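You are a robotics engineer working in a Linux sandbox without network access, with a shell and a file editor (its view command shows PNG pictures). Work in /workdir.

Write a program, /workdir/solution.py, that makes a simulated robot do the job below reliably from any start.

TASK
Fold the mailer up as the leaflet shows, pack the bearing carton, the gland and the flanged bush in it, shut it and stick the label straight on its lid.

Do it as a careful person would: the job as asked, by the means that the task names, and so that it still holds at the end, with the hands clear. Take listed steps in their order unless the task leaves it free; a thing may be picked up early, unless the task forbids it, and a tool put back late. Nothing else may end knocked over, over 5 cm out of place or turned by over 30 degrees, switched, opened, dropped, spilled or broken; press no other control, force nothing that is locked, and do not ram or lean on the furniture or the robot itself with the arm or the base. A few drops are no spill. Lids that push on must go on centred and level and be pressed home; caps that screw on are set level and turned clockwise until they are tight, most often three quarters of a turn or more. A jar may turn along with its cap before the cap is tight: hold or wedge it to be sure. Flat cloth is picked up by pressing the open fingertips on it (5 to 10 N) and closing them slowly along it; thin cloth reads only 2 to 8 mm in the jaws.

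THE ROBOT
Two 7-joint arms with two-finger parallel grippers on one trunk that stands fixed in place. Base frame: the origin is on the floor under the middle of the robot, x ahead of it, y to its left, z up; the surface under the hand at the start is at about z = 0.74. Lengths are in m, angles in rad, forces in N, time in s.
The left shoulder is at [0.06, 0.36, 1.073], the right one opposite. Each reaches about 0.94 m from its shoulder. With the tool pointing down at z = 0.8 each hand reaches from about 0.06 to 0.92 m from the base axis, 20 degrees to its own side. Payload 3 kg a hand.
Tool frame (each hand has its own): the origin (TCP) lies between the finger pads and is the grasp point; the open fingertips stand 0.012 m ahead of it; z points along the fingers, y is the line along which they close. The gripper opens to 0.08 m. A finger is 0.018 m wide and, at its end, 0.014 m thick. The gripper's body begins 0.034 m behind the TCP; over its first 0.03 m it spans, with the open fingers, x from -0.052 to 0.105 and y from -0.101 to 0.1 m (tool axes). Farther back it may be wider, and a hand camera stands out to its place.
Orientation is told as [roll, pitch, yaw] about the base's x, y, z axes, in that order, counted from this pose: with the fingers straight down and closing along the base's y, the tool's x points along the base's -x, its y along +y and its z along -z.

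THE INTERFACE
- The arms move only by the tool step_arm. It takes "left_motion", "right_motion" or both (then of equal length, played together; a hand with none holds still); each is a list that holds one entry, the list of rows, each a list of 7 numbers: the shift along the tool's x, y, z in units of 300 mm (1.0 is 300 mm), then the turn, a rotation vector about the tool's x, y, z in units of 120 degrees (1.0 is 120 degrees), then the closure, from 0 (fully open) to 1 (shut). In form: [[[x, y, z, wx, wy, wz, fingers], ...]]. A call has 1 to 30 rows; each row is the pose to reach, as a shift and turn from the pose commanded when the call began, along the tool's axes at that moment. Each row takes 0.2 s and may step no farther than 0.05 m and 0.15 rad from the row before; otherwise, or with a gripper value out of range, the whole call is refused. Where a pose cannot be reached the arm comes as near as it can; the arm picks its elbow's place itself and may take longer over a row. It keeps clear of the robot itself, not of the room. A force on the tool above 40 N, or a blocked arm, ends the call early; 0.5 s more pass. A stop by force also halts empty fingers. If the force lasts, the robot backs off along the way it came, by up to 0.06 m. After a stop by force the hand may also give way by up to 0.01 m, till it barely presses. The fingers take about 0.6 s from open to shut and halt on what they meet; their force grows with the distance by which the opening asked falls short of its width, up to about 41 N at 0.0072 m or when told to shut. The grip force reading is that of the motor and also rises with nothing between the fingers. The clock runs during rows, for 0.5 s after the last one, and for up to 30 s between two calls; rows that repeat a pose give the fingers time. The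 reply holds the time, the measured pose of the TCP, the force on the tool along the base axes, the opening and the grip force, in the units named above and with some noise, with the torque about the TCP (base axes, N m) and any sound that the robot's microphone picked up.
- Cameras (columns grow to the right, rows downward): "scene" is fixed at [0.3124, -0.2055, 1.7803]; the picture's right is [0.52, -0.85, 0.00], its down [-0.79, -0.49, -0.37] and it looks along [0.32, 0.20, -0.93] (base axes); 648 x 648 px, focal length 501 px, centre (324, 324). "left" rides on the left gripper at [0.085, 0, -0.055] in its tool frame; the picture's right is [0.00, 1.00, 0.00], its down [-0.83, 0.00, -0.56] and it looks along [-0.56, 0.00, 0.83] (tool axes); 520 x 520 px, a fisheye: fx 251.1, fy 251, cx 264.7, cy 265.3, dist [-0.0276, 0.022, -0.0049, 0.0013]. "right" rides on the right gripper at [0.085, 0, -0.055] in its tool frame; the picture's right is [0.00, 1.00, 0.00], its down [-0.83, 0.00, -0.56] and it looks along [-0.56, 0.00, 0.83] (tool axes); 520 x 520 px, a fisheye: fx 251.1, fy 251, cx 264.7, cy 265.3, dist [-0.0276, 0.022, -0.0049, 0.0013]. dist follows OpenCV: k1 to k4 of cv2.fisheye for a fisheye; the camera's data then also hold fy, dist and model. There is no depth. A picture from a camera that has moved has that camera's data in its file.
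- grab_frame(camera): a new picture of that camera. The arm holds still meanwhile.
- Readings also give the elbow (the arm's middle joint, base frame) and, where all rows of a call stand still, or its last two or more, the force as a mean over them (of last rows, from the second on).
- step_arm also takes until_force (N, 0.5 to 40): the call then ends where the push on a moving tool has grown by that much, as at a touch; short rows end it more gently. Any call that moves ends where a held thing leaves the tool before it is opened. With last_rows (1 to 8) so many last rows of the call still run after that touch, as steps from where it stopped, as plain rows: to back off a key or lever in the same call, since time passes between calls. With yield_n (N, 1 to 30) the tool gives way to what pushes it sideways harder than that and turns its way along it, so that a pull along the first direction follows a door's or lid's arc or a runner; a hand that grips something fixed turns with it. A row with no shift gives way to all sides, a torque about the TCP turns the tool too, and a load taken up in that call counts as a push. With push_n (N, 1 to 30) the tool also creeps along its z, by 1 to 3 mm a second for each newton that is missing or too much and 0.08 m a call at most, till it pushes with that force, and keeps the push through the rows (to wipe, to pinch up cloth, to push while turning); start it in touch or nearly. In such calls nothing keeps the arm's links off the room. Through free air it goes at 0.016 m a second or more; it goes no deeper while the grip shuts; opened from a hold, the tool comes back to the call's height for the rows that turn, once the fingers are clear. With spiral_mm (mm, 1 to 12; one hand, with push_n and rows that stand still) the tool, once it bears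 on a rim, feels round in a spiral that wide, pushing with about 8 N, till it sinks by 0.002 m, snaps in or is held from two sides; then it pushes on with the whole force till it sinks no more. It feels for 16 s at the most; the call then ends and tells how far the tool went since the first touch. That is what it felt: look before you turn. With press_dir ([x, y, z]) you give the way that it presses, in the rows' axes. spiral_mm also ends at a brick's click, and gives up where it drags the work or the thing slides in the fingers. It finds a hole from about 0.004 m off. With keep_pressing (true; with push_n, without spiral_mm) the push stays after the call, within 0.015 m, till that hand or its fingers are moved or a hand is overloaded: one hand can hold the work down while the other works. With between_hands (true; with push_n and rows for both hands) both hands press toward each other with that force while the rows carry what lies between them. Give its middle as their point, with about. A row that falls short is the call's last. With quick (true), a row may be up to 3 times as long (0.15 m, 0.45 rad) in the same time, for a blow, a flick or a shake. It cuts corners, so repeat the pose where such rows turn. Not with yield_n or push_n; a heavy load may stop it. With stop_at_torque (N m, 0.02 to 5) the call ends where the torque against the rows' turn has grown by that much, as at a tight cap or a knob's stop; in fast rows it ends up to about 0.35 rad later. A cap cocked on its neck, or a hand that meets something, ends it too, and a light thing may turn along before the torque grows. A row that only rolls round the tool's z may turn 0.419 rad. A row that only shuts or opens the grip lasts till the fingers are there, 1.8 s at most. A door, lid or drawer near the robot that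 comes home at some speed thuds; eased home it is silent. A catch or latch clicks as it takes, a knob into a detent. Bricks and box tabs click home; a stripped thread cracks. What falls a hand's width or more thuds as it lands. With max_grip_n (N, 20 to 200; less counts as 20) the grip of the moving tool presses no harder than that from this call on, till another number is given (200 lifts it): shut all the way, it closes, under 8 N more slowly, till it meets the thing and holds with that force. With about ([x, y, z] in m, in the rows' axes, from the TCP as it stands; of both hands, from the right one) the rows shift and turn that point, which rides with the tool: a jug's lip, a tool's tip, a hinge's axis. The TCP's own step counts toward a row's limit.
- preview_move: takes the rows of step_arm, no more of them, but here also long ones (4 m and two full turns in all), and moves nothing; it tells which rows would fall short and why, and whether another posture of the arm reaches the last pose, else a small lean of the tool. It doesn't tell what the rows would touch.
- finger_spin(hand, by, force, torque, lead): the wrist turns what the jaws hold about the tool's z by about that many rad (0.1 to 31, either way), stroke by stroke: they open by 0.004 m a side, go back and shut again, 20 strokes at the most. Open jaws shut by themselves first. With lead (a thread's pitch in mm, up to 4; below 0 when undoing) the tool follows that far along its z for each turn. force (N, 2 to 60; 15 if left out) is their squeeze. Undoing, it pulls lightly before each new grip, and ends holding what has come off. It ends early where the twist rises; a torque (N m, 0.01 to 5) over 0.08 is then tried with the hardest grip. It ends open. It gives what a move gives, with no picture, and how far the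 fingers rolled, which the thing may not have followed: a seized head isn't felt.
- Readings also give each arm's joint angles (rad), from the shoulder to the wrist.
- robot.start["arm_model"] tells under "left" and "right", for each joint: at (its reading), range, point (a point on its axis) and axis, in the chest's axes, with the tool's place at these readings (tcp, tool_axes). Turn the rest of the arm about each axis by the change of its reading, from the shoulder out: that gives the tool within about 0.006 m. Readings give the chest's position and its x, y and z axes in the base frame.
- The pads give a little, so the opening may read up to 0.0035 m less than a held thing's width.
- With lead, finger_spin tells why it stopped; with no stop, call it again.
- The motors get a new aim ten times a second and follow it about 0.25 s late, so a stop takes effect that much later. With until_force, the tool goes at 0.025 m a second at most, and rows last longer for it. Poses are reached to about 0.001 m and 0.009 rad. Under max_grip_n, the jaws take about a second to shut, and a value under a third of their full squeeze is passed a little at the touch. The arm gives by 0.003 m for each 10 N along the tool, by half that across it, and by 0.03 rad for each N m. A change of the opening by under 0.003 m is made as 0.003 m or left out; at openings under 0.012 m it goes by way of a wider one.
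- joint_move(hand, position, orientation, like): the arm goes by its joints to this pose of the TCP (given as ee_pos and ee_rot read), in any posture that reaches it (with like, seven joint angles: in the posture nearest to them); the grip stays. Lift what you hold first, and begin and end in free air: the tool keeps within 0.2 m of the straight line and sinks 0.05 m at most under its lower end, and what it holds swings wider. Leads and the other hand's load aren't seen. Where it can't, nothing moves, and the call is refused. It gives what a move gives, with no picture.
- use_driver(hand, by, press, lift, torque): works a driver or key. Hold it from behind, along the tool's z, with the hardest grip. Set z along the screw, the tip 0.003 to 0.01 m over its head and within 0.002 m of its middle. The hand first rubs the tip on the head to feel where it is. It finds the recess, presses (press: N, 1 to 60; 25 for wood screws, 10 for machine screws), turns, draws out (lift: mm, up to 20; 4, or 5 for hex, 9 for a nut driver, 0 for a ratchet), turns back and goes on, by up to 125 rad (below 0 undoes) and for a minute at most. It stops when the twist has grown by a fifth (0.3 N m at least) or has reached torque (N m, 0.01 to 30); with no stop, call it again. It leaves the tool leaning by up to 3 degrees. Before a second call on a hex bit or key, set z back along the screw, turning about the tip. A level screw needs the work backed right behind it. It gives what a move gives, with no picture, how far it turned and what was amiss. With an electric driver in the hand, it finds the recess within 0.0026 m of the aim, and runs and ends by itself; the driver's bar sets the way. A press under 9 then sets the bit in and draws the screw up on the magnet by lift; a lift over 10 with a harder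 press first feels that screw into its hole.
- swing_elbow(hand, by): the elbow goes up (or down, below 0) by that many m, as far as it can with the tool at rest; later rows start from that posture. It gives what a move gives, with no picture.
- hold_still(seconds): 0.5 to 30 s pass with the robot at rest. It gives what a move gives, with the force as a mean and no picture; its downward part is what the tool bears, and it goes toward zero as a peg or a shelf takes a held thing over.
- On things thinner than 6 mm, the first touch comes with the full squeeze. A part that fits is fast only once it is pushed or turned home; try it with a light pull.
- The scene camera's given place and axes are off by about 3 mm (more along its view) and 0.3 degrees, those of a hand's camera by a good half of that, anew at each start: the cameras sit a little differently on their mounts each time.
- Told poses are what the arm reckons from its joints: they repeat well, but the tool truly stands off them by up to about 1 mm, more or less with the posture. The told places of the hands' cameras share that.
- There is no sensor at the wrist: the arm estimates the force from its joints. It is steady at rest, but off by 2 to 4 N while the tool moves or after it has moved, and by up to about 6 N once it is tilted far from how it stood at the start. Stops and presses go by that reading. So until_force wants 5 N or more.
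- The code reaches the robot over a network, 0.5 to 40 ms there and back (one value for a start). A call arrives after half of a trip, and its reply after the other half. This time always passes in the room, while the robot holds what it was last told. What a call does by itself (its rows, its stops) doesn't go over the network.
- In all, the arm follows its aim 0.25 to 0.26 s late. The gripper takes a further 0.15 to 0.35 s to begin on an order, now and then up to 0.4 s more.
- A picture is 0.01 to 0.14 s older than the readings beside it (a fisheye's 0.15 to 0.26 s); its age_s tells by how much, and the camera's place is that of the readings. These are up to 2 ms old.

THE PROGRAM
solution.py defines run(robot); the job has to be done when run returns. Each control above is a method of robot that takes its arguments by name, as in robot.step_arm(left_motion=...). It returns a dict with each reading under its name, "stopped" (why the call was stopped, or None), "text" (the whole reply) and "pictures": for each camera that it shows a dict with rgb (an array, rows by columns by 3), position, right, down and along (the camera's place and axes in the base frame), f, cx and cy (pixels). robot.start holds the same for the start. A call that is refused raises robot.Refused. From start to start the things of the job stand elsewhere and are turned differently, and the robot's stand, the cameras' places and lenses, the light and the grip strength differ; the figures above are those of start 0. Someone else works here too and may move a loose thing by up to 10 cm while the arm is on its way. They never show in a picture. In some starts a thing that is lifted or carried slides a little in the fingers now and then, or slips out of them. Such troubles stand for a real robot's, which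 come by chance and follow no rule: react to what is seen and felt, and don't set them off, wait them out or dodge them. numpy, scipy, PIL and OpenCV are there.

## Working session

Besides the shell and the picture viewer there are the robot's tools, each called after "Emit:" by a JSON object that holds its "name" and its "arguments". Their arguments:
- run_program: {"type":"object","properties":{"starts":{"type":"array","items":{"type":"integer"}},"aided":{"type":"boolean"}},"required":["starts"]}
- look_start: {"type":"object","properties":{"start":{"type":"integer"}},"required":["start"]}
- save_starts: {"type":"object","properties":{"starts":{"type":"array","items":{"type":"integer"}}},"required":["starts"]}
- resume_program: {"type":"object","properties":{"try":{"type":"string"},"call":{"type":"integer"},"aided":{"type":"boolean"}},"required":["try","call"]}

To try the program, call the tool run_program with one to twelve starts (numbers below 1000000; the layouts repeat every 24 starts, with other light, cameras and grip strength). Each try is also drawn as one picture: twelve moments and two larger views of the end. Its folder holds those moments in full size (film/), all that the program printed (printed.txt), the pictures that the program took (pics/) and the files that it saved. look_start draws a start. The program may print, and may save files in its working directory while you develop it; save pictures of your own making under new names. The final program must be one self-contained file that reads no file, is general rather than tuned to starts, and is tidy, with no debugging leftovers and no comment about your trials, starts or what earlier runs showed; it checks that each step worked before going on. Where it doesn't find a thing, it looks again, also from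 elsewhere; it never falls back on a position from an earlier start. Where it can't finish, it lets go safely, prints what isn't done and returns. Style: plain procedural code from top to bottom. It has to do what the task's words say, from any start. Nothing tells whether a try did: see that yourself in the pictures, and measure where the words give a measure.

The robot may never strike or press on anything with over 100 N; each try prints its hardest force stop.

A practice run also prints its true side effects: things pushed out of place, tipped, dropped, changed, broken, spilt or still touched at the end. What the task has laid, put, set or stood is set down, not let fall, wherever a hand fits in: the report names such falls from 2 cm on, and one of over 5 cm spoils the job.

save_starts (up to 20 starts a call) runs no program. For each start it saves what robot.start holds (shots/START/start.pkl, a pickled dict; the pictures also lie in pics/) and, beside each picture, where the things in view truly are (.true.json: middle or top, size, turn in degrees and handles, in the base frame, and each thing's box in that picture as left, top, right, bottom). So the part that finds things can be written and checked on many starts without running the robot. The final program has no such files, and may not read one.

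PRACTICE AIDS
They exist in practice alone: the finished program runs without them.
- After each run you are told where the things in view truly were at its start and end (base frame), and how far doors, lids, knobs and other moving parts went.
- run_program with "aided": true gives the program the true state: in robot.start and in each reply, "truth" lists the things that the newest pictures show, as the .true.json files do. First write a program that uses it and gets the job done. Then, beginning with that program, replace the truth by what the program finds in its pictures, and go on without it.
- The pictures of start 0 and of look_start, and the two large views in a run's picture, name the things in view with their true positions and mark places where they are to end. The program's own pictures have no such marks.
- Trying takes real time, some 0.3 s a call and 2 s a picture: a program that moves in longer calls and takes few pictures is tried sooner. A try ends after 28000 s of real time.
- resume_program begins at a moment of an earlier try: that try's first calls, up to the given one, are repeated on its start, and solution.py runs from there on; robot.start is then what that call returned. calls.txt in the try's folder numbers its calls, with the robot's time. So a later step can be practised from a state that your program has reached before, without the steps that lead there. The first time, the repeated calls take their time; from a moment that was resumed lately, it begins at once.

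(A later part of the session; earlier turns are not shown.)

View /workdir/dev/m.png

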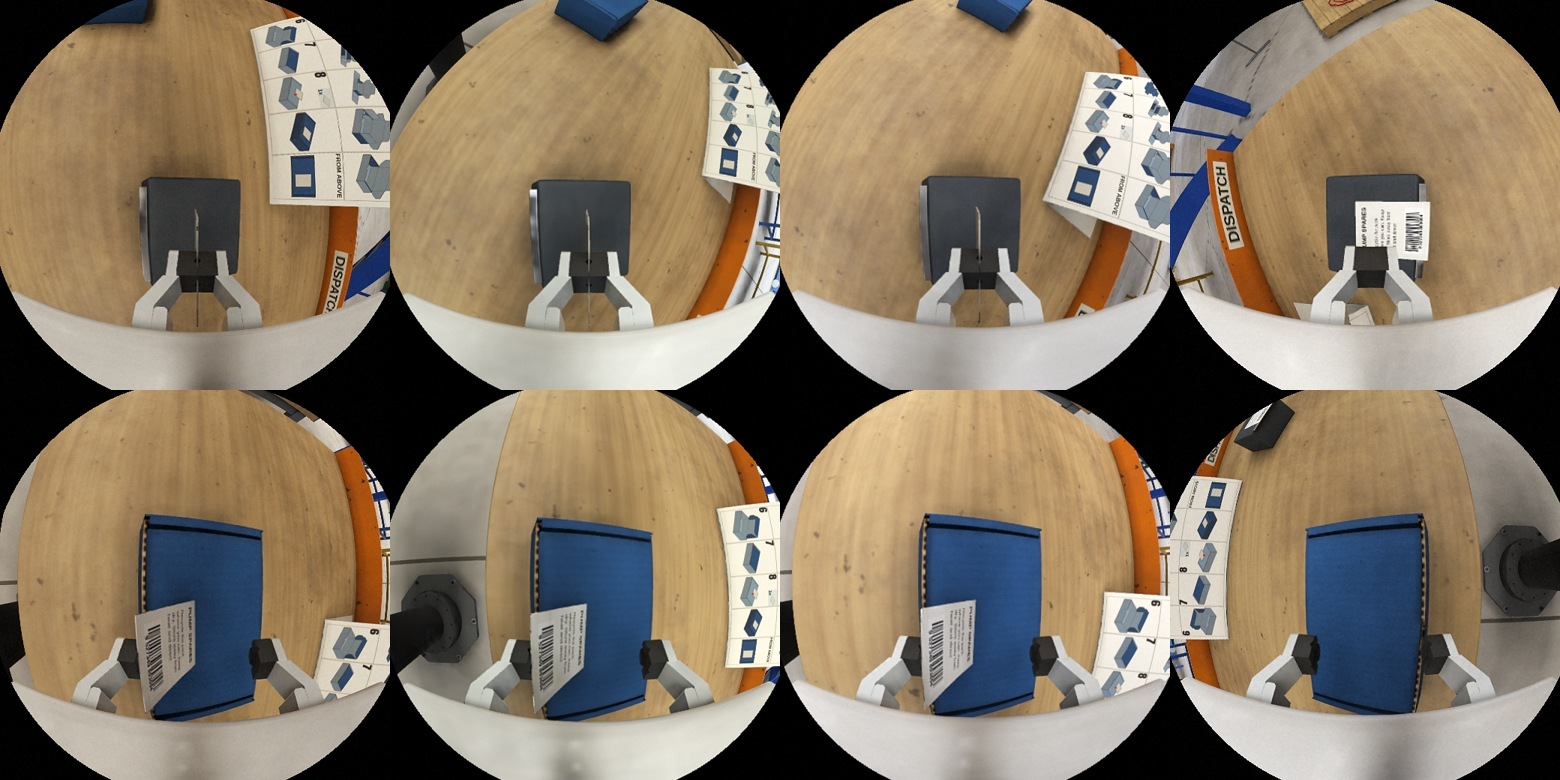

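```bash
cd /workdir && mkdir -p bak/c13 && cp src/*.py bak/c13/ && wc -l src/*.py && cat src/a_motion.py
```

```text
  258 src/a_motion.py
  398 src/a_see.py
  266 src/b_carry.py
  320 src/c_fold.py
  141 src/d_lid.py
  124 src/dbg.py
  120 src/e_label.py
    1 src/t1.py
    3 src/t2.py
   14 src/t3.py
   21 src/t4.py
    9 src/t5.py
   18 src/t6.py
   10 src/t7.py
   10 src/t8.py
    7 src/t9.py
 1720 total
import re
from itertools import product

import numpy as np
import cv2
from scipy.spatial.transform import Rotation as Rot

HANDS = ('left', 'right')
SIDE = {'left': -1, 'right': 1}
OTHER = {'left': 'right', 'right': 'left'}
TABLE = 0.74
UP = np.array([0.0, 0.0, 1.0])
DOWN_POSE = np.diag([-1.0, 1.0, -1.0])
TIP = 12.0          # mm from the TCP to the fingertips
HALF_FINGER = 8.8   # mm, half a finger's width
THICK_FINGER = 14.0
S = {}


class Trouble(Exception):
    """A step that did not work."""


def check(condition, trouble):
    if not condition:
        raise Trouble(trouble)


# ---------------------------------------------------------------- geometry

def sin(a):
    return np.sin(np.radians(a))


def cos(a):
    return np.cos(np.radians(a))


def wrap(a, period=360.0):
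    return (a + period / 2) % period - period / 2


def turn(axis, degrees):
    return Rot.from_rotvec(np.asarray(axis, float) * np.radians(degrees)).as_matrix()


def heading(a):
    return np.array([cos(a), sin(a), 0.0])


def place(frame, point):
    """Base position of a point (mm) of a frame (x, y, yaw) that lies on the table."""
    return np.array([frame[0], frame[1], TABLE]) + np.asarray(point, float) @ turn(UP, frame[2]).T / 1000


def local(frame, position):
    return (np.asarray(position, float) - [frame[0], frame[1], TABLE]) @ turn(UP, frame[2]) * 1000


def tip_pose(frame, point, camera, out=0.0, lean=0.0, back=0.0, gap=0.0, depth=0.0):
    """A waypoint with the fingertips at a point of the frame, or `depth` mm beyond it.

    The hand's camera is on the side of the heading `camera`. The hand leans toward the heading `out`,
    and its axis lies `back` mm that way from the point.
    """
    way = heading(frame[2] + out)
    tilt = turn(np.cross(UP, way), lean)
    rotation = tilt @ turn(UP, frame[2] + camera + 180) @ DOWN_POSE
    return place(frame, point) + tilt @ (UP * (TIP - depth) + way * back) / 1000, rotation, gap


# ---------------------------------------------------------------- moving

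def note(reply):
    S['clicks'] += sum(line.count('click') for line in reply['text'].split('\n') if line.startswith('heard'))
    S['last'] = {**S['last'], **{k: v for k, v in reply.items() if k != 'pictures'}}
    return reply


def clicks():
    """How many clicks were heard since this was last asked."""
    count, S['clicks'] = S['clicks'], 0
    return count


def measured(hand):
    last = S['last']
    return np.array(last[hand + '_ee_pos']), Rot.from_euler('xyz', last[hand + '_ee_rot']).as_matrix() @ DOWN_POSE


def force(hand):
    return np.array(S['last'][hand + '_wrist_force'])


def opening(hand):
    return S['last'][hand + '_finger_gap'] * 1000


def adopt(hand):
    S['aim'][hand] = (*measured(hand), S['aim'][hand][2])
    S['unsure'].add(hand)


def begin(robot):
    S.update(robot=robot, last=dict(robot.start), aim={}, unsure=set(), clicks=0)
    for hand in HANDS:
        S['aim'][hand] = (*measured(hand), min(80.0, opening(hand)))


def rows_of(paths, step, swing):
    """Cuts the hands' waypoints (position, rotation, gap; None keeps a part) into rows of equal number."""
    now = {hand: S['aim'][hand] for hand in paths}
    rows = {hand: [] for hand in paths}
    for waypoints in zip(*paths.values()):
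        goal = {hand: tuple(old if new is None else new for old, new in zip(now[hand], waypoint))
                for hand, waypoint in zip(paths, waypoints)}
        spin = {hand: Rot.from_matrix(now[hand][1].T @ goal[hand][1]).as_rotvec() for hand in paths}
        count = max(max(np.linalg.norm(goal[hand][0] - now[hand][0]) * 1000 / step,
                        np.degrees(np.linalg.norm(spin[hand])) / swing) for hand in paths)
        count = max(1, int(np.ceil(count - 1e-6)))
        for hand in paths:
            (p0, r0, g0), (p1, _, g1) = now[hand], goal[hand]
            for t in np.arange(1, count + 1) / count:
                rows[hand].append((p0 + t * (p1 - p0), r0 @ Rot.from_rotvec(spin[hand] * t).as_matrix(), g0 + t * (g1 - g0)))
        now = goal
    return rows


def encode(origin, rows):
    p0, r0 = origin[:2]
    return [[[*map(float, r0.T @ (p - p0) / 0.3), *map(float, Rot.from_matrix(r0.T @ r).as_rotvec() / np.radians(120)),
              float(np.clip(1 - gap / 80, 0, 1))] for p, r, gap in rows]]


def holds_card(hand):
    return S['aim'][hand][2] == 0 and 1.5 < opening(hand) < 6


def play(paths, step=45.0, swing=8.0, again=2, **options):
    """Moves the hands through their waypoints, at most `step` mm and `swing` degrees a row. Returns why it stopped, or None.

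    It carries on where the fingers have only come off something, or a hand that pinches the card felt a jolt.
    """
    rows = rows_of(paths, step, swing)
    resting = {hand: [S['aim'][hand]] for hand in HANDS if hand not in paths}
    done, total = 0, len(rows[next(iter(paths))])
    while done < total:
        end = done + 1
        while end < min(total, done + 30) and all(
                np.abs(np.array(encode(S['aim'][hand], rows[hand][end:end + 1]))[0, 0, :6]).max() < 0.98 for hand in paths):
            end += 1
        motions = {hand + '_motion': encode(S['aim'][hand], rows[hand][done:end]) for hand in paths}
        reply = note(S['robot'].step_arm(**motions, **options))
        for hand in paths:
            S['aim'][hand] = rows[hand][end - 1]
        stop = reply['stopped'] or ('out of reach' if 'out of reach' in reply['text'] else None)
        if stop:
            report(stop, reply, options)
            for hand in HANDS if reply['stopped'] else paths:
                adopt(hand)
            where = re.search(r'row (\d+) \((left|right)', stop)
            if not (again and where and ('left the tool' in stop or 'its limit' in stop and holds_card(where[2]))):
                return stop
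            if resting and 'its limit' in stop:
                play(resting, 3, 2, 0)
            return play({hand: rows[hand][done + int(where[1]) - 1:] for hand in paths}, step, swing, again - 1, **options)
        done = end
    return None


def move_both(paths, **options):
    stop = play(paths, **options)
    if stop:
        raise Trouble('a move was stopped: %s' % stop)


def move(hand, *waypoints, **options):
    move_both({hand: waypoints}, **options)


def grip(hand, gap, rows=2, **options):
    move(hand, *[(None, None, gap)] * rows, **options)


def let_go(hand, gap):
    grip(hand, gap, 4)


def yaw_of(hand, position, rotation):
    """The hand's yaw (degrees), counted within what its last joint allows at that position."""
    tilt = np.cross(-rotation[:, 2], UP)
    size = np.linalg.norm(tilt)
    upright = turn(tilt / size, np.degrees(np.arctan2(size, -rotation[2, 2]))) @ rotation if size > 1e-6 else rotation
    middle = yaw_middle(hand, position)
    return middle + wrap(np.degrees(np.arctan2(-upright[1, 0], -upright[0, 0])) - middle)


def from_shoulder(hand, position):
    """Level distance (m) and heading of a position from the hand's shoulder."""
    dx, dy = position[0] - 0.06, position[1] + 0.36 * SIDE[hand]
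    return np.hypot(dx, dy), np.degrees(np.arctan2(dy, dx))


def yaw_middle(hand, position):
    return from_shoulder(hand, position)[1] + 45 * SIDE[hand]


def route(hand, goal, height):
    """Waypoints to a goal through free air: up to a height (mm, of the TCP), across, and down."""
    p0, r0, g0 = S['aim'][hand]
    p1, r1, g1 = goal
    z = TABLE + height / 1000
    y0, y1 = yaw_of(hand, p0, r0), yaw_of(hand, p1, r1)
    lean0, lean1 = (Rot.from_matrix(r @ (turn(UP, y) @ DOWN_POSE).T).as_rotvec() for r, y in ((r0, y0), (r1, y1)))
    a, b = (np.array([p[0], p[1], max(p[2], z)]) for p in (p0, p1))
    nearest = min(0.34, from_shoulder(hand, a)[0], from_shoulder(hand, b)[0])
    across = []
    for t in (1 / 3, 2 / 3, 1):
        reach, azimuth = from_shoulder(hand, a + t * (b - a))
        across.append((a + t * (b - a) + heading(azimuth) * max(0, nearest - reach),
                       Rot.from_rotvec(lean0 + t * (lean1 - lean0)).as_matrix() @ turn(UP, y0 + t * (y1 - y0)) @ DOWN_POSE, g1))
    return [(a, r0, g0)] + across + [goal]


def travel_both(goals, height=130):
    """Goes to poses in free air. After a stop, that is where the hand's aim is read anew."""
    move_both({hand: route(hand, goal, height) for hand, goal in goals.items()})
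    for hand in S['unsure'] & set(goals):
        adopt(hand)
        move(hand, goals[hand])
        S['unsure'].discard(hand)


def travel(hand, goal, height=130):
    travel_both({hand: goal}, height)


def raised(waypoint, mm):
    return waypoint[0] + UP * mm / 1000, waypoint[1], waypoint[2]


def back_off(hand):
    """Opens the fingers a little, and draws the hand back along them and up."""
    adopt(hand)
    position, rotation, _ = S['aim'][hand]
    clear = position - 0.04 * rotation[:, 2]
    play({hand: [(None, None, min(80, opening(hand) + 14))] * 4 + [(clear, None, None), (clear + 0.06 * UP, None, None)]}, step=15)


def attempt(step, frame, hand):
    """Does a step with one hand. If that is stopped, the hand backs off and the other one takes its place again."""
    hold = S['aim'][OTHER[hand]]
    try:
        step(frame, hand)
    except Trouble as trouble:
        print('Backing off, as %s.' % trouble); log('ATTEMPT', step.__name__, trouble)
        back_off(hand)
        play({OTHER[hand]: [hold]}, 12, 3)
```

```bash
cd /workdir && cat src/e_label.py src/dbg.py; cat dev/b.sh dev/log.sh dev/brief.sh
```

```text
# ---------------------------------------------------------------- the label

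LABEL_LENGTH, LABEL_FLAP = 80.0, 26.7
LID_TOP, LID_MIDDLE = 68.3, 1.7
LABEL_TILT = 22.0


def label_roll(label):
    """The sideways lean that keeps the right hand from leaning toward its own shoulder."""
    return 32.0 if wrap(label[2] + 90 - from_shoulder('right', label)[1]) > -14 else -32.0


def label_pose(frame, roll, edge, gap, depth=15.0):
    """The label's near edge (Y, z) lies on the front finger's pad, `depth` mm from its tip."""
    lean = turn(UP, frame[2]) @ turn((1, 0, 0), LABEL_TILT) @ turn((0, 1, 0), roll)
    return (place(frame, (0, *edge)) + lean @ (0, gap / 2, TIP - depth) / 1000, lean @ turn(UP, 0 if roll > 0 else 180) @ DOWN_POSE, gap)


def label_edge(far_edge, top, *angles):
    """Where the label's near edge is when its thirds slope up by these angles from its far edge."""
    return np.array([far_edge - LABEL_FLAP * cos(np.array(angles)).sum(), top + LABEL_FLAP * sin(np.array(angles)).sum()])


def take_label(label, hand):
    roll = label_roll(label)

    def lifting(angle, gap=70, depth=15, clear=0):
        return label_pose(label, roll, label_edge(LABEL_LENGTH / 2 - clear, FEEDER_TOP, angle, 0, 0), gap, depth)
    upright = 90 - LABEL_TILT
    travel(hand, raised(lifting(0, clear=14), 30), 170)
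    move(hand, lifting(0, 70, 24, 10), lifting(0, 70, 24, 3), step=8)
    move(hand, lifting(0), lifting(20), step=4)
    move(hand, lifting(40), lifting(55), lifting(upright), step=5)
    move(hand, *[lifting(upright, gap) for gap in (56, 42, 28, 16, 8, 0, 0, 0)], max_grip_n=20)
    for angles in ((upright, 30, 0), (upright, 50, 25), (upright, upright, upright)):
        move(hand, label_pose(label, roll, label_edge(LABEL_LENGTH / 2 - 8, FEEDER_TOP, *angles), 0), step=8)
    move(hand, raised(S['aim'][hand], 30))


def lay_label(roll):
    """Sets the label's far edge on the lid, lays it down from there, and draws the fingers off its near edge."""
    def laying(*angles, gap=0):
        return label_pose(S['frame'], roll, label_edge(LID_MIDDLE + LABEL_LENGTH / 2, LID_TOP, *angles), gap)
    upright = 90 - LABEL_TILT
    for _ in range(3):
        travel('right', raised(laying(upright, upright, upright), 30), 185)
        if not has_moved('right'):
            break
    move('right', raised(laying(upright, upright, upright), 10), step=10)
    for angles in ((upright, upright, upright), (upright, 58, 45), (upright, 45, 20), (upright, 25, 0), (upright, 2, 0)):
        move('right', laying(*angles), step=6)
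    move('right', *[laying(upright, 2, 0, gap=gap) for gap in (14, 14, 30, 30)])
    move('right', laying(52, 2, 0, gap=30), step=5)
    position, rotation, _ = S['aim']['right']
    move('right', (position + heading(S['frame'][2] - 90) * 0.025, rotation, 60), step=5)
    move('right', raised(S['aim']['right'], 40))


def press_label(frame):
    travel('right', tip_pose(frame, (0, 0, LID_TOP + 25), -90), 110)
    for gap, y in product((0, 26), (0, 27, -27)):
        down = [tip_pose(frame, (0, LID_MIDDLE + y, LID_TOP + z), -90, gap=gap) for z in (4, 1, -1, -3, -5, -7, -7, 4)]
        move('right', *down, step=12)


def fetch_label():
    """Peels the label off its feeder with the right hand. Returns where it lay."""
    for _ in range(3):
        label = S['label']
        travel('right', tip_pose((max(0.4, label[0] + 0.03), label[1], 0), (0, 0, FEEDER_TOP + 110), 180, gap=80), 200)
        label = see_label(take_pictures('right'), label, 0.03)
        attempt(take_label, label, 'right')
        pictures = take_pictures('right'); keep(pictures, 'taken'); log('share', share_of(pictures, 'white', label, 0.8 * LABEL_OUTLINE + UP * FEEDER_TOP)); lab('taken', label)
        if S['aim']['right'][2] == 0 and share_of(pictures, 'white', label, 0.8 * LABEL_OUTLINE + UP * FEEDER_TOP) < 0.7:
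            return label
    raise Trouble('the label did not come off its feeder')


def stick_label():
    travel('left', rest_pose('left'), 250)
    lay_label(label_roll(fetch_label())); lab('laid', S['frame'])
    for _ in range(3):
        press_label(S['frame'])
        travel('right', tip_pose(S['frame'], (0, 50, 190), -90, gap=80), 200)
        if not has_moved('right'):
            break
    middle = (*place(S['frame'], (0, LID_MIDDLE, 0))[:2], S['frame'][2])
    pictures = take_pictures('right'); keep(pictures, 'onlid')
    score, label = fit_label(pictures, middle, LID_TOP, (14, 10, 7, 5, 3, 2)); log('on lid %.2f' % score, np.round(local(middle, (*label[:2], TABLE)), 1), round(label[2] - middle[2], 1)); lab('pressed', S['frame'])
    check(score > 0.8 and abs(label[2] - middle[2]) < 8, 'the label does not lie straight on the lid')


# ---------------------------------------------------------------- the job

def stand_clear():
    """Sets down a part that is still held, lets go, and takes the hands away."""
    for hand in HANDS:
        position, rotation = measured(hand)
        if S['aim'][hand][2] == 0 and opening(hand) > 20:
            adopt(hand)
            play({hand: [(np.array([*position[:2], TABLE + (GRASP_HEIGHT + TIP) / 1000]), rotation, 0)]}, step=5, until_force=8)
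        if position[2] < TABLE + 0.19:
            back_off(hand)
    play({hand: route(hand, rest_pose(hand), 270) for hand in HANDS})


def run(robot):
    begin(robot)
    steps = [('finding the things', survey), ('raising the front wall', bring_to_work), ('folding the mailer up', erect),
             ('packing the parts', pack), ('shutting the lid', shut), ('sticking the label on', stick_label)]; steps = resumed(steps)
    try:
        while steps:
            steps[0][1]()
            del steps[0]; stage(steps)
        print('The mailer is folded, packed, shut and labelled.')
    except (Trouble, robot.Refused) as trouble:
        print('Stopped, as %s. Not done: %s.' % (trouble, ', '.join(name for name, _ in steps))); failed(trouble)
    stand_clear()
import pickle
SHOW=('none',)
from PIL import Image
def log(*a):
    with open('log.txt', 'a') as f: f.write(' '.join(str(x) for x in a) + '\n')
def report(stop, reply, options):
    if 'until_force' not in options or 'limit' in stop or 'reach' in stop:
        log('STOP', stop[:90], [l[40:200] for l in reply['text'].split('\n') if 'out of reach' in l], [reply[h+'_joint angles'] for h in HANDS])
def snap(cam, name=None):
    if cam != 'scene': note(S['robot'].hold_still(seconds=0.5))
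    pic = note(S['robot'].grab_frame(camera=cam))['pictures'][cam]
    if name:
        pickle.dump((pic, S['last']), open(name + '.pkl', 'wb')); Image.fromarray(pic['rgb']).save(name + '.png')
    return pic
def truth(): return {t['name']: t for t in S['last'].get('truth', [])}
def tangles(): return {n[7:]: t['now'] for n, t in truth().items() if 'now' in t}
PAN = {'front wall': (None, (0, -59), (-1, 0), (0, -91.3)), 'back wall': (None, (0, 59), (1, 0), (0, 91.6)),
       'lid': ('back wall', (0, 124.1), (1, 0), (0, 181.4)), 'tuck flap': ('lid', (0, 238.7), (1, 0), (0, 267.7))}
for s_, n_ in ((1, 'right'), (-1, 'left')):
    PAN[n_ + ' outer wall'] = (None, (s_ * 98.3, 0), (0, -s_), (s_ * 131, 0))
    PAN[n_ + ' wall top'] = (n_ + ' outer wall', (s_ * 163.3, 0), (0, -s_), (s_ * 166.8, 0))
    PAN[n_ + ' inner wall'] = (n_ + ' wall top', (s_ * 170, 0), (0, -s_), (s_ * 202.2, 0))
    PAN[n_ + ' front ear'] = ('front wall', (s_ * 94.9, -92.2), (0, -s_), (s_ * 121.3, -90.1))
    PAN[n_ + ' back ear'] = ('back wall', (s_ * 94.9, 92.3), (0, -s_), (s_ * 121.3, 90.2))
    PAN[n_ + ' lid wing'] = ('lid', (s_ * 86.9, 179.9), (0, -s_), (s_ * 111, 182.1))
def fkp(name, A, pt):
    pt = np.array(pt, float)
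    while name:
        par, pv, ax, _ = PAN[name]; pv = np.array([*pv, 1.5])
        pt = pv + turn([*ax, 0.0], A[name]) @ (pt - pv); name = par
    return pt
def true_frame():
    Tt = truth(); A = tangles(); a = []; b = []
    if 'mailer' in Tt: a.append([0, 0, 1.5]); b.append(Tt['mailer']['centre'])
    for n in A:
        for key, pt, nm in (('pivot', PAN[n][1], PAN[n][0]), ('centre', PAN[n][3], n)):
            try: a.append(fkp(nm, A, [*pt, 1.5])); b.append(Tt['mailer ' + n][key])
            except KeyError: pass
    if not a: return None
    a = np.array(a)[:, :2] / 1000; b = np.array(b)[:, :2]; am = a.mean(0); bm = b.mean(0); a -= am; b = b - bm
    y = np.degrees(np.arctan2((a[:, 0] * b[:, 1] - a[:, 1] * b[:, 0]).sum(), (a * b).sum())) if np.abs(a).max() > 0.04 else Tt['mailer']['yaw']
    return (*(bm - turn(UP, y)[:2, :2] @ am), y)
def short(n): return {'lid': 'lid', 'tuck flap': 'tuck'}.get(n) or ''.join(w[0] for w in n.split())
def st(tag, F, hands=HANDS):
    out = [tag, 't%.1f' % S['last']['time']]
    for h in hands:
        out.append('%s(%.1f %.1f %.1f) F(%.0f %.0f %.0f) g%.1f' % (h[0].upper(), *local(F, measured(h)[0]), *(force(h) @ turn(UP, F[2])), opening(h)))
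    G = true_frame()
    if G: out.append('M(%.1f %.1f %.1f)' % (*local(F, [*G[:2], 0])[:2], wrap(G[2] - F[2])))
    m = truth().get('mailer')
    if m and m['tilt']: out.append('tilt%d' % m['tilt'])
    out.append(' '.join('%s=%.0f' % (short(n), a) for n, a in sorted(tangles().items()) if abs(a) >= 1.5 and (short(n) in SHOW or not SHOW)))
    out += [l[:50] for l in S['last']['text'].split('\n') if 'click' in l or 'thud' in l or 'crack' in l]
    log(*out); remember()
KEEP=('aim','mount','angles','folds','parts','frame','edge','label','work','todo')
def remember():
    with open('aims.pkl', 'ab') as f: pickle.dump((S['last']['time'], np.r_[measured('left')[0], measured('right')[0]], {k:S[k] for k in KEEP if k in S}), f)
def recall():
    import glob,os
    now = np.r_[measured('left')[0], measured('right')[0]]
    for path in sorted(glob.glob('/workdir/runs/*/aims.pkl'))[::-1]:
        f = open(path, 'rb'); best=None
        while True:
            try: t, p, aim = pickle.load(f)
            except EOFError: break
            if abs(t - S['last']['time']) < 0.35 and np.abs(p - now).max() < 0.001: best=aim
        if best:
            S.update(best); S.setdefault("folds",dict(S["angles"])); S['room']=np.load(os.path.dirname(path)+'/room.npy').astype(np.float32); np.save('room.npy',S['room'].astype(np.float16)); return
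    log('NO AIM FOUND')
def stage(steps):
    S['todo']=len(steps); np.save('room.npy',S['room'].astype(np.float16)); st('== STAGE done, %d left'%len(steps),S['frame'],[])
    if len(steps)<=STOP_AT: del steps[:]
STOP_AT=0; FIRST=None
def resumed(steps):
    if S['last']['time'] < 1: return steps
    recall(); steps=steps[len(steps)-S['todo']:]
    if FIRST: steps[0]=('first',FIRST)
    return steps
def failed(e):
    log('TROUBLE', e); st('trouble',S.get('frame',BASE)); snap('scene', 'trouble')
COUNT=[0]
def keep(pictures,tag,extra=None):
    remember(); COUNT[0]+=1; raw=[{k:v for k,v in p.items() if k in ('rgb','position','right','down','along','f','fy','cx','cy','dist','hand','age_s')} for p in pictures]
    pickle.dump((raw,S['last'],{k:S[k] for k in KEEP if k in S},extra),open('v%02d_%s.pkl'%(COUNT[0],tag),'wb')); return 'v%02d'%COUNT[0]
def mine(n): return n.replace(' flap','').replace('lid wing','wing')
def true_angles():
    A={mine(n):a for n,a in tangles().items()}; return A
def vet(pictures,frame,fitted,options,misfits):
    guess=options[int(np.argmin(misfits))]; n=keep(pictures,'mailer',options); G=true_frame(); m='fit '+'/'.join('%.0f'%(1000*v) for v in misfits)
    if not G: log(n,'t%.1f'%S['last']['time'],m,np.round(frame,4),' '.join('%s=%.0f'%(short(k),a) for k,a in fitted.items() if abs(a-guess[k])>3)); return
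    A=true_angles(); e=[*local(G,[*frame[:2],0])[:2],wrap(frame[2]-G[2])]
    log(n,''.join(p['hand'][0] for p in pictures),'t%.1f'%S['last']['time'],m,'err(%.1f %.1f %.1f)'%tuple(e),'moved %.1f'%apart(G,S.get('frame',G)),' '.join('%s=%.0f/%s'%(short(k),a,'%.0f'%A[k] if k in A else '?') for k,a in fitted.items() if (k in A and abs(A[k]-a)>4) or abs(a-guess[k])>4), 'VISION OFF' if max(abs(e[0]),abs(e[1]),3*abs(e[2]))>3 else '')
def vet_part(pictures,name,score,frame):
    n=keep(pictures,'part',name); t=truth().get(name); k=PART_CORNERS[name]
    log(n,name,'%.2f'%score,np.round(frame,3),t and 'err(%.1f %.1f %.0f) tilt %d'%(*(np.array(frame[:2])-t['centre'][:2])*1000,wrap(frame[2]-t['yaw']-90,360/k) if k else 0,t['tilt']))
def vet_label(pictures,score,frame):
    n=keep(pictures,'label'); t=truth().get('label')
    log(n,'label %.2f'%score,np.round(frame,3),t and 'err(%.1f %.1f %.1f)'%(*local((*t['centre'][:2],t['yaw']),[*frame[:2],0])[:2],wrap(frame[2]-t['yaw'])))
def where():
    T=truth(); F=true_frame() or S['frame']; log('parts',[(n[0],*np.round(local(F,T[n]['centre'])).astype(int).tolist(),T[n].get('tilt')) for n in PART_WIDTH if n in T])
def lab(tag,F):
    snap('right','label_'+tag); t=truth().get('label'); G=true_frame() or F
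    log('label',tag,'t%.1f'%S['last']['time'],'g%.1f'%opening('right'),t and (np.round(local(G,t['centre']),1).tolist(),round(float(wrap(t['yaw']-G[2])),1),t['tilt'],t['foot_top_z']),tangles().get('lid')); remember()
def hz():
    t=truth().get('mailer front wall')
    return t and round((t['handles'][0][2] if 'handles' in t else t['centre'][2])*1000-741.5,1)
def see():
    snap('scene'); snap('left'); snap('right'); return true_frame()
def tab(n='left'):
    A=tangles(); 
    try:
        b,t,i=A[n+' outer wall'],A[n+' wall top'],A[n+' inner wall']; a=b+t+i
        return ' [%.1f %.1f %.1f tabX %.1f z %.1f]'%(b,t,i,98.3+65*cos(b)+6.7*cos(b+t)+66*cos(a),1.5+65*sin(b)+6.7*sin(b+t)+66*sin(a))
    except KeyError: return ''
def tilt_of(F,h):
    R=turn(UP,F[2]).T@measured(h)[1]
    return -np.degrees(np.arctan2(R[1,2],-R[2,2]))
def walls(F):
    A=tangles(); T=truth(); bw=A.get('back wall')
    if bw is None:
        for n in ('left','right'):
            e=T.get('mailer %s back ear'%n)
            if e: a=np.array(e['axis'])*np.sign(e['axis'][2])@turn(UP,F[2]); bw=np.degrees(np.arctan2(a[2],a[1]))
    return ' fw %.1f bw %.1f'%(A.get('front wall',0),bw or 0)
#!/bin/bash
cd /workdir; dev/mk.sh src/a_motion.py src/a_see.py src/b_carry.py src/c_fold.py src/d_lid.py src/e_label.py src/dbg.py "$@"
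#!/bin/bash
cd /workdir; date; for d in $(ls -d runs/* | tail -${1:-1}); do echo $d; python3 - $d ${2:-210} <<'PY'
import sys,re,os
d=sys.argv[1]; w=int(sys.argv[2])
calls=[(float(l.split()[1]),int(l.split()[0])) for l in open(d+'/calls.txt') if l[:1].isdigit() and 'grab' not in l]
if os.path.exists(d+'/log.txt'):
  for l in open(d+'/log.txt'):
    m=re.search(r' t(\d+\.?\d*) ',l)
    if m and calls:
        t=float(m[1]); c=min(calls,key=lambda c:(abs(c[0]-t),-c[1]))[1]; l=l.replace(m[0],' #%d '%c)
    print(l.rstrip()[:w])
PY
done
#!/bin/bash
cd /workdir; dev/log.sh ${1:-1} ${2:-190} | grep -E "^(Sat|Sun|Mon|runs|STOP|TROUBLE|ATTEMPT|trouble|edge|palm|label pr|parts|tipped.*tilt[0-5])|VISION OFF|moved [0-9][0-9]|thud|crack" | sed -E 's/ F\([-0-9 ]*\) g/ g/g; s/\(the readings.*//; s/; the commanded.*//; s/^(palm.*#[0-9]+) .*/\1/; s/the force on the tool passed its //' | awk '/^parts/{p=$0;next} /^runs/{if(p)print p;p=""} {print} END{if(p)print p}'
```

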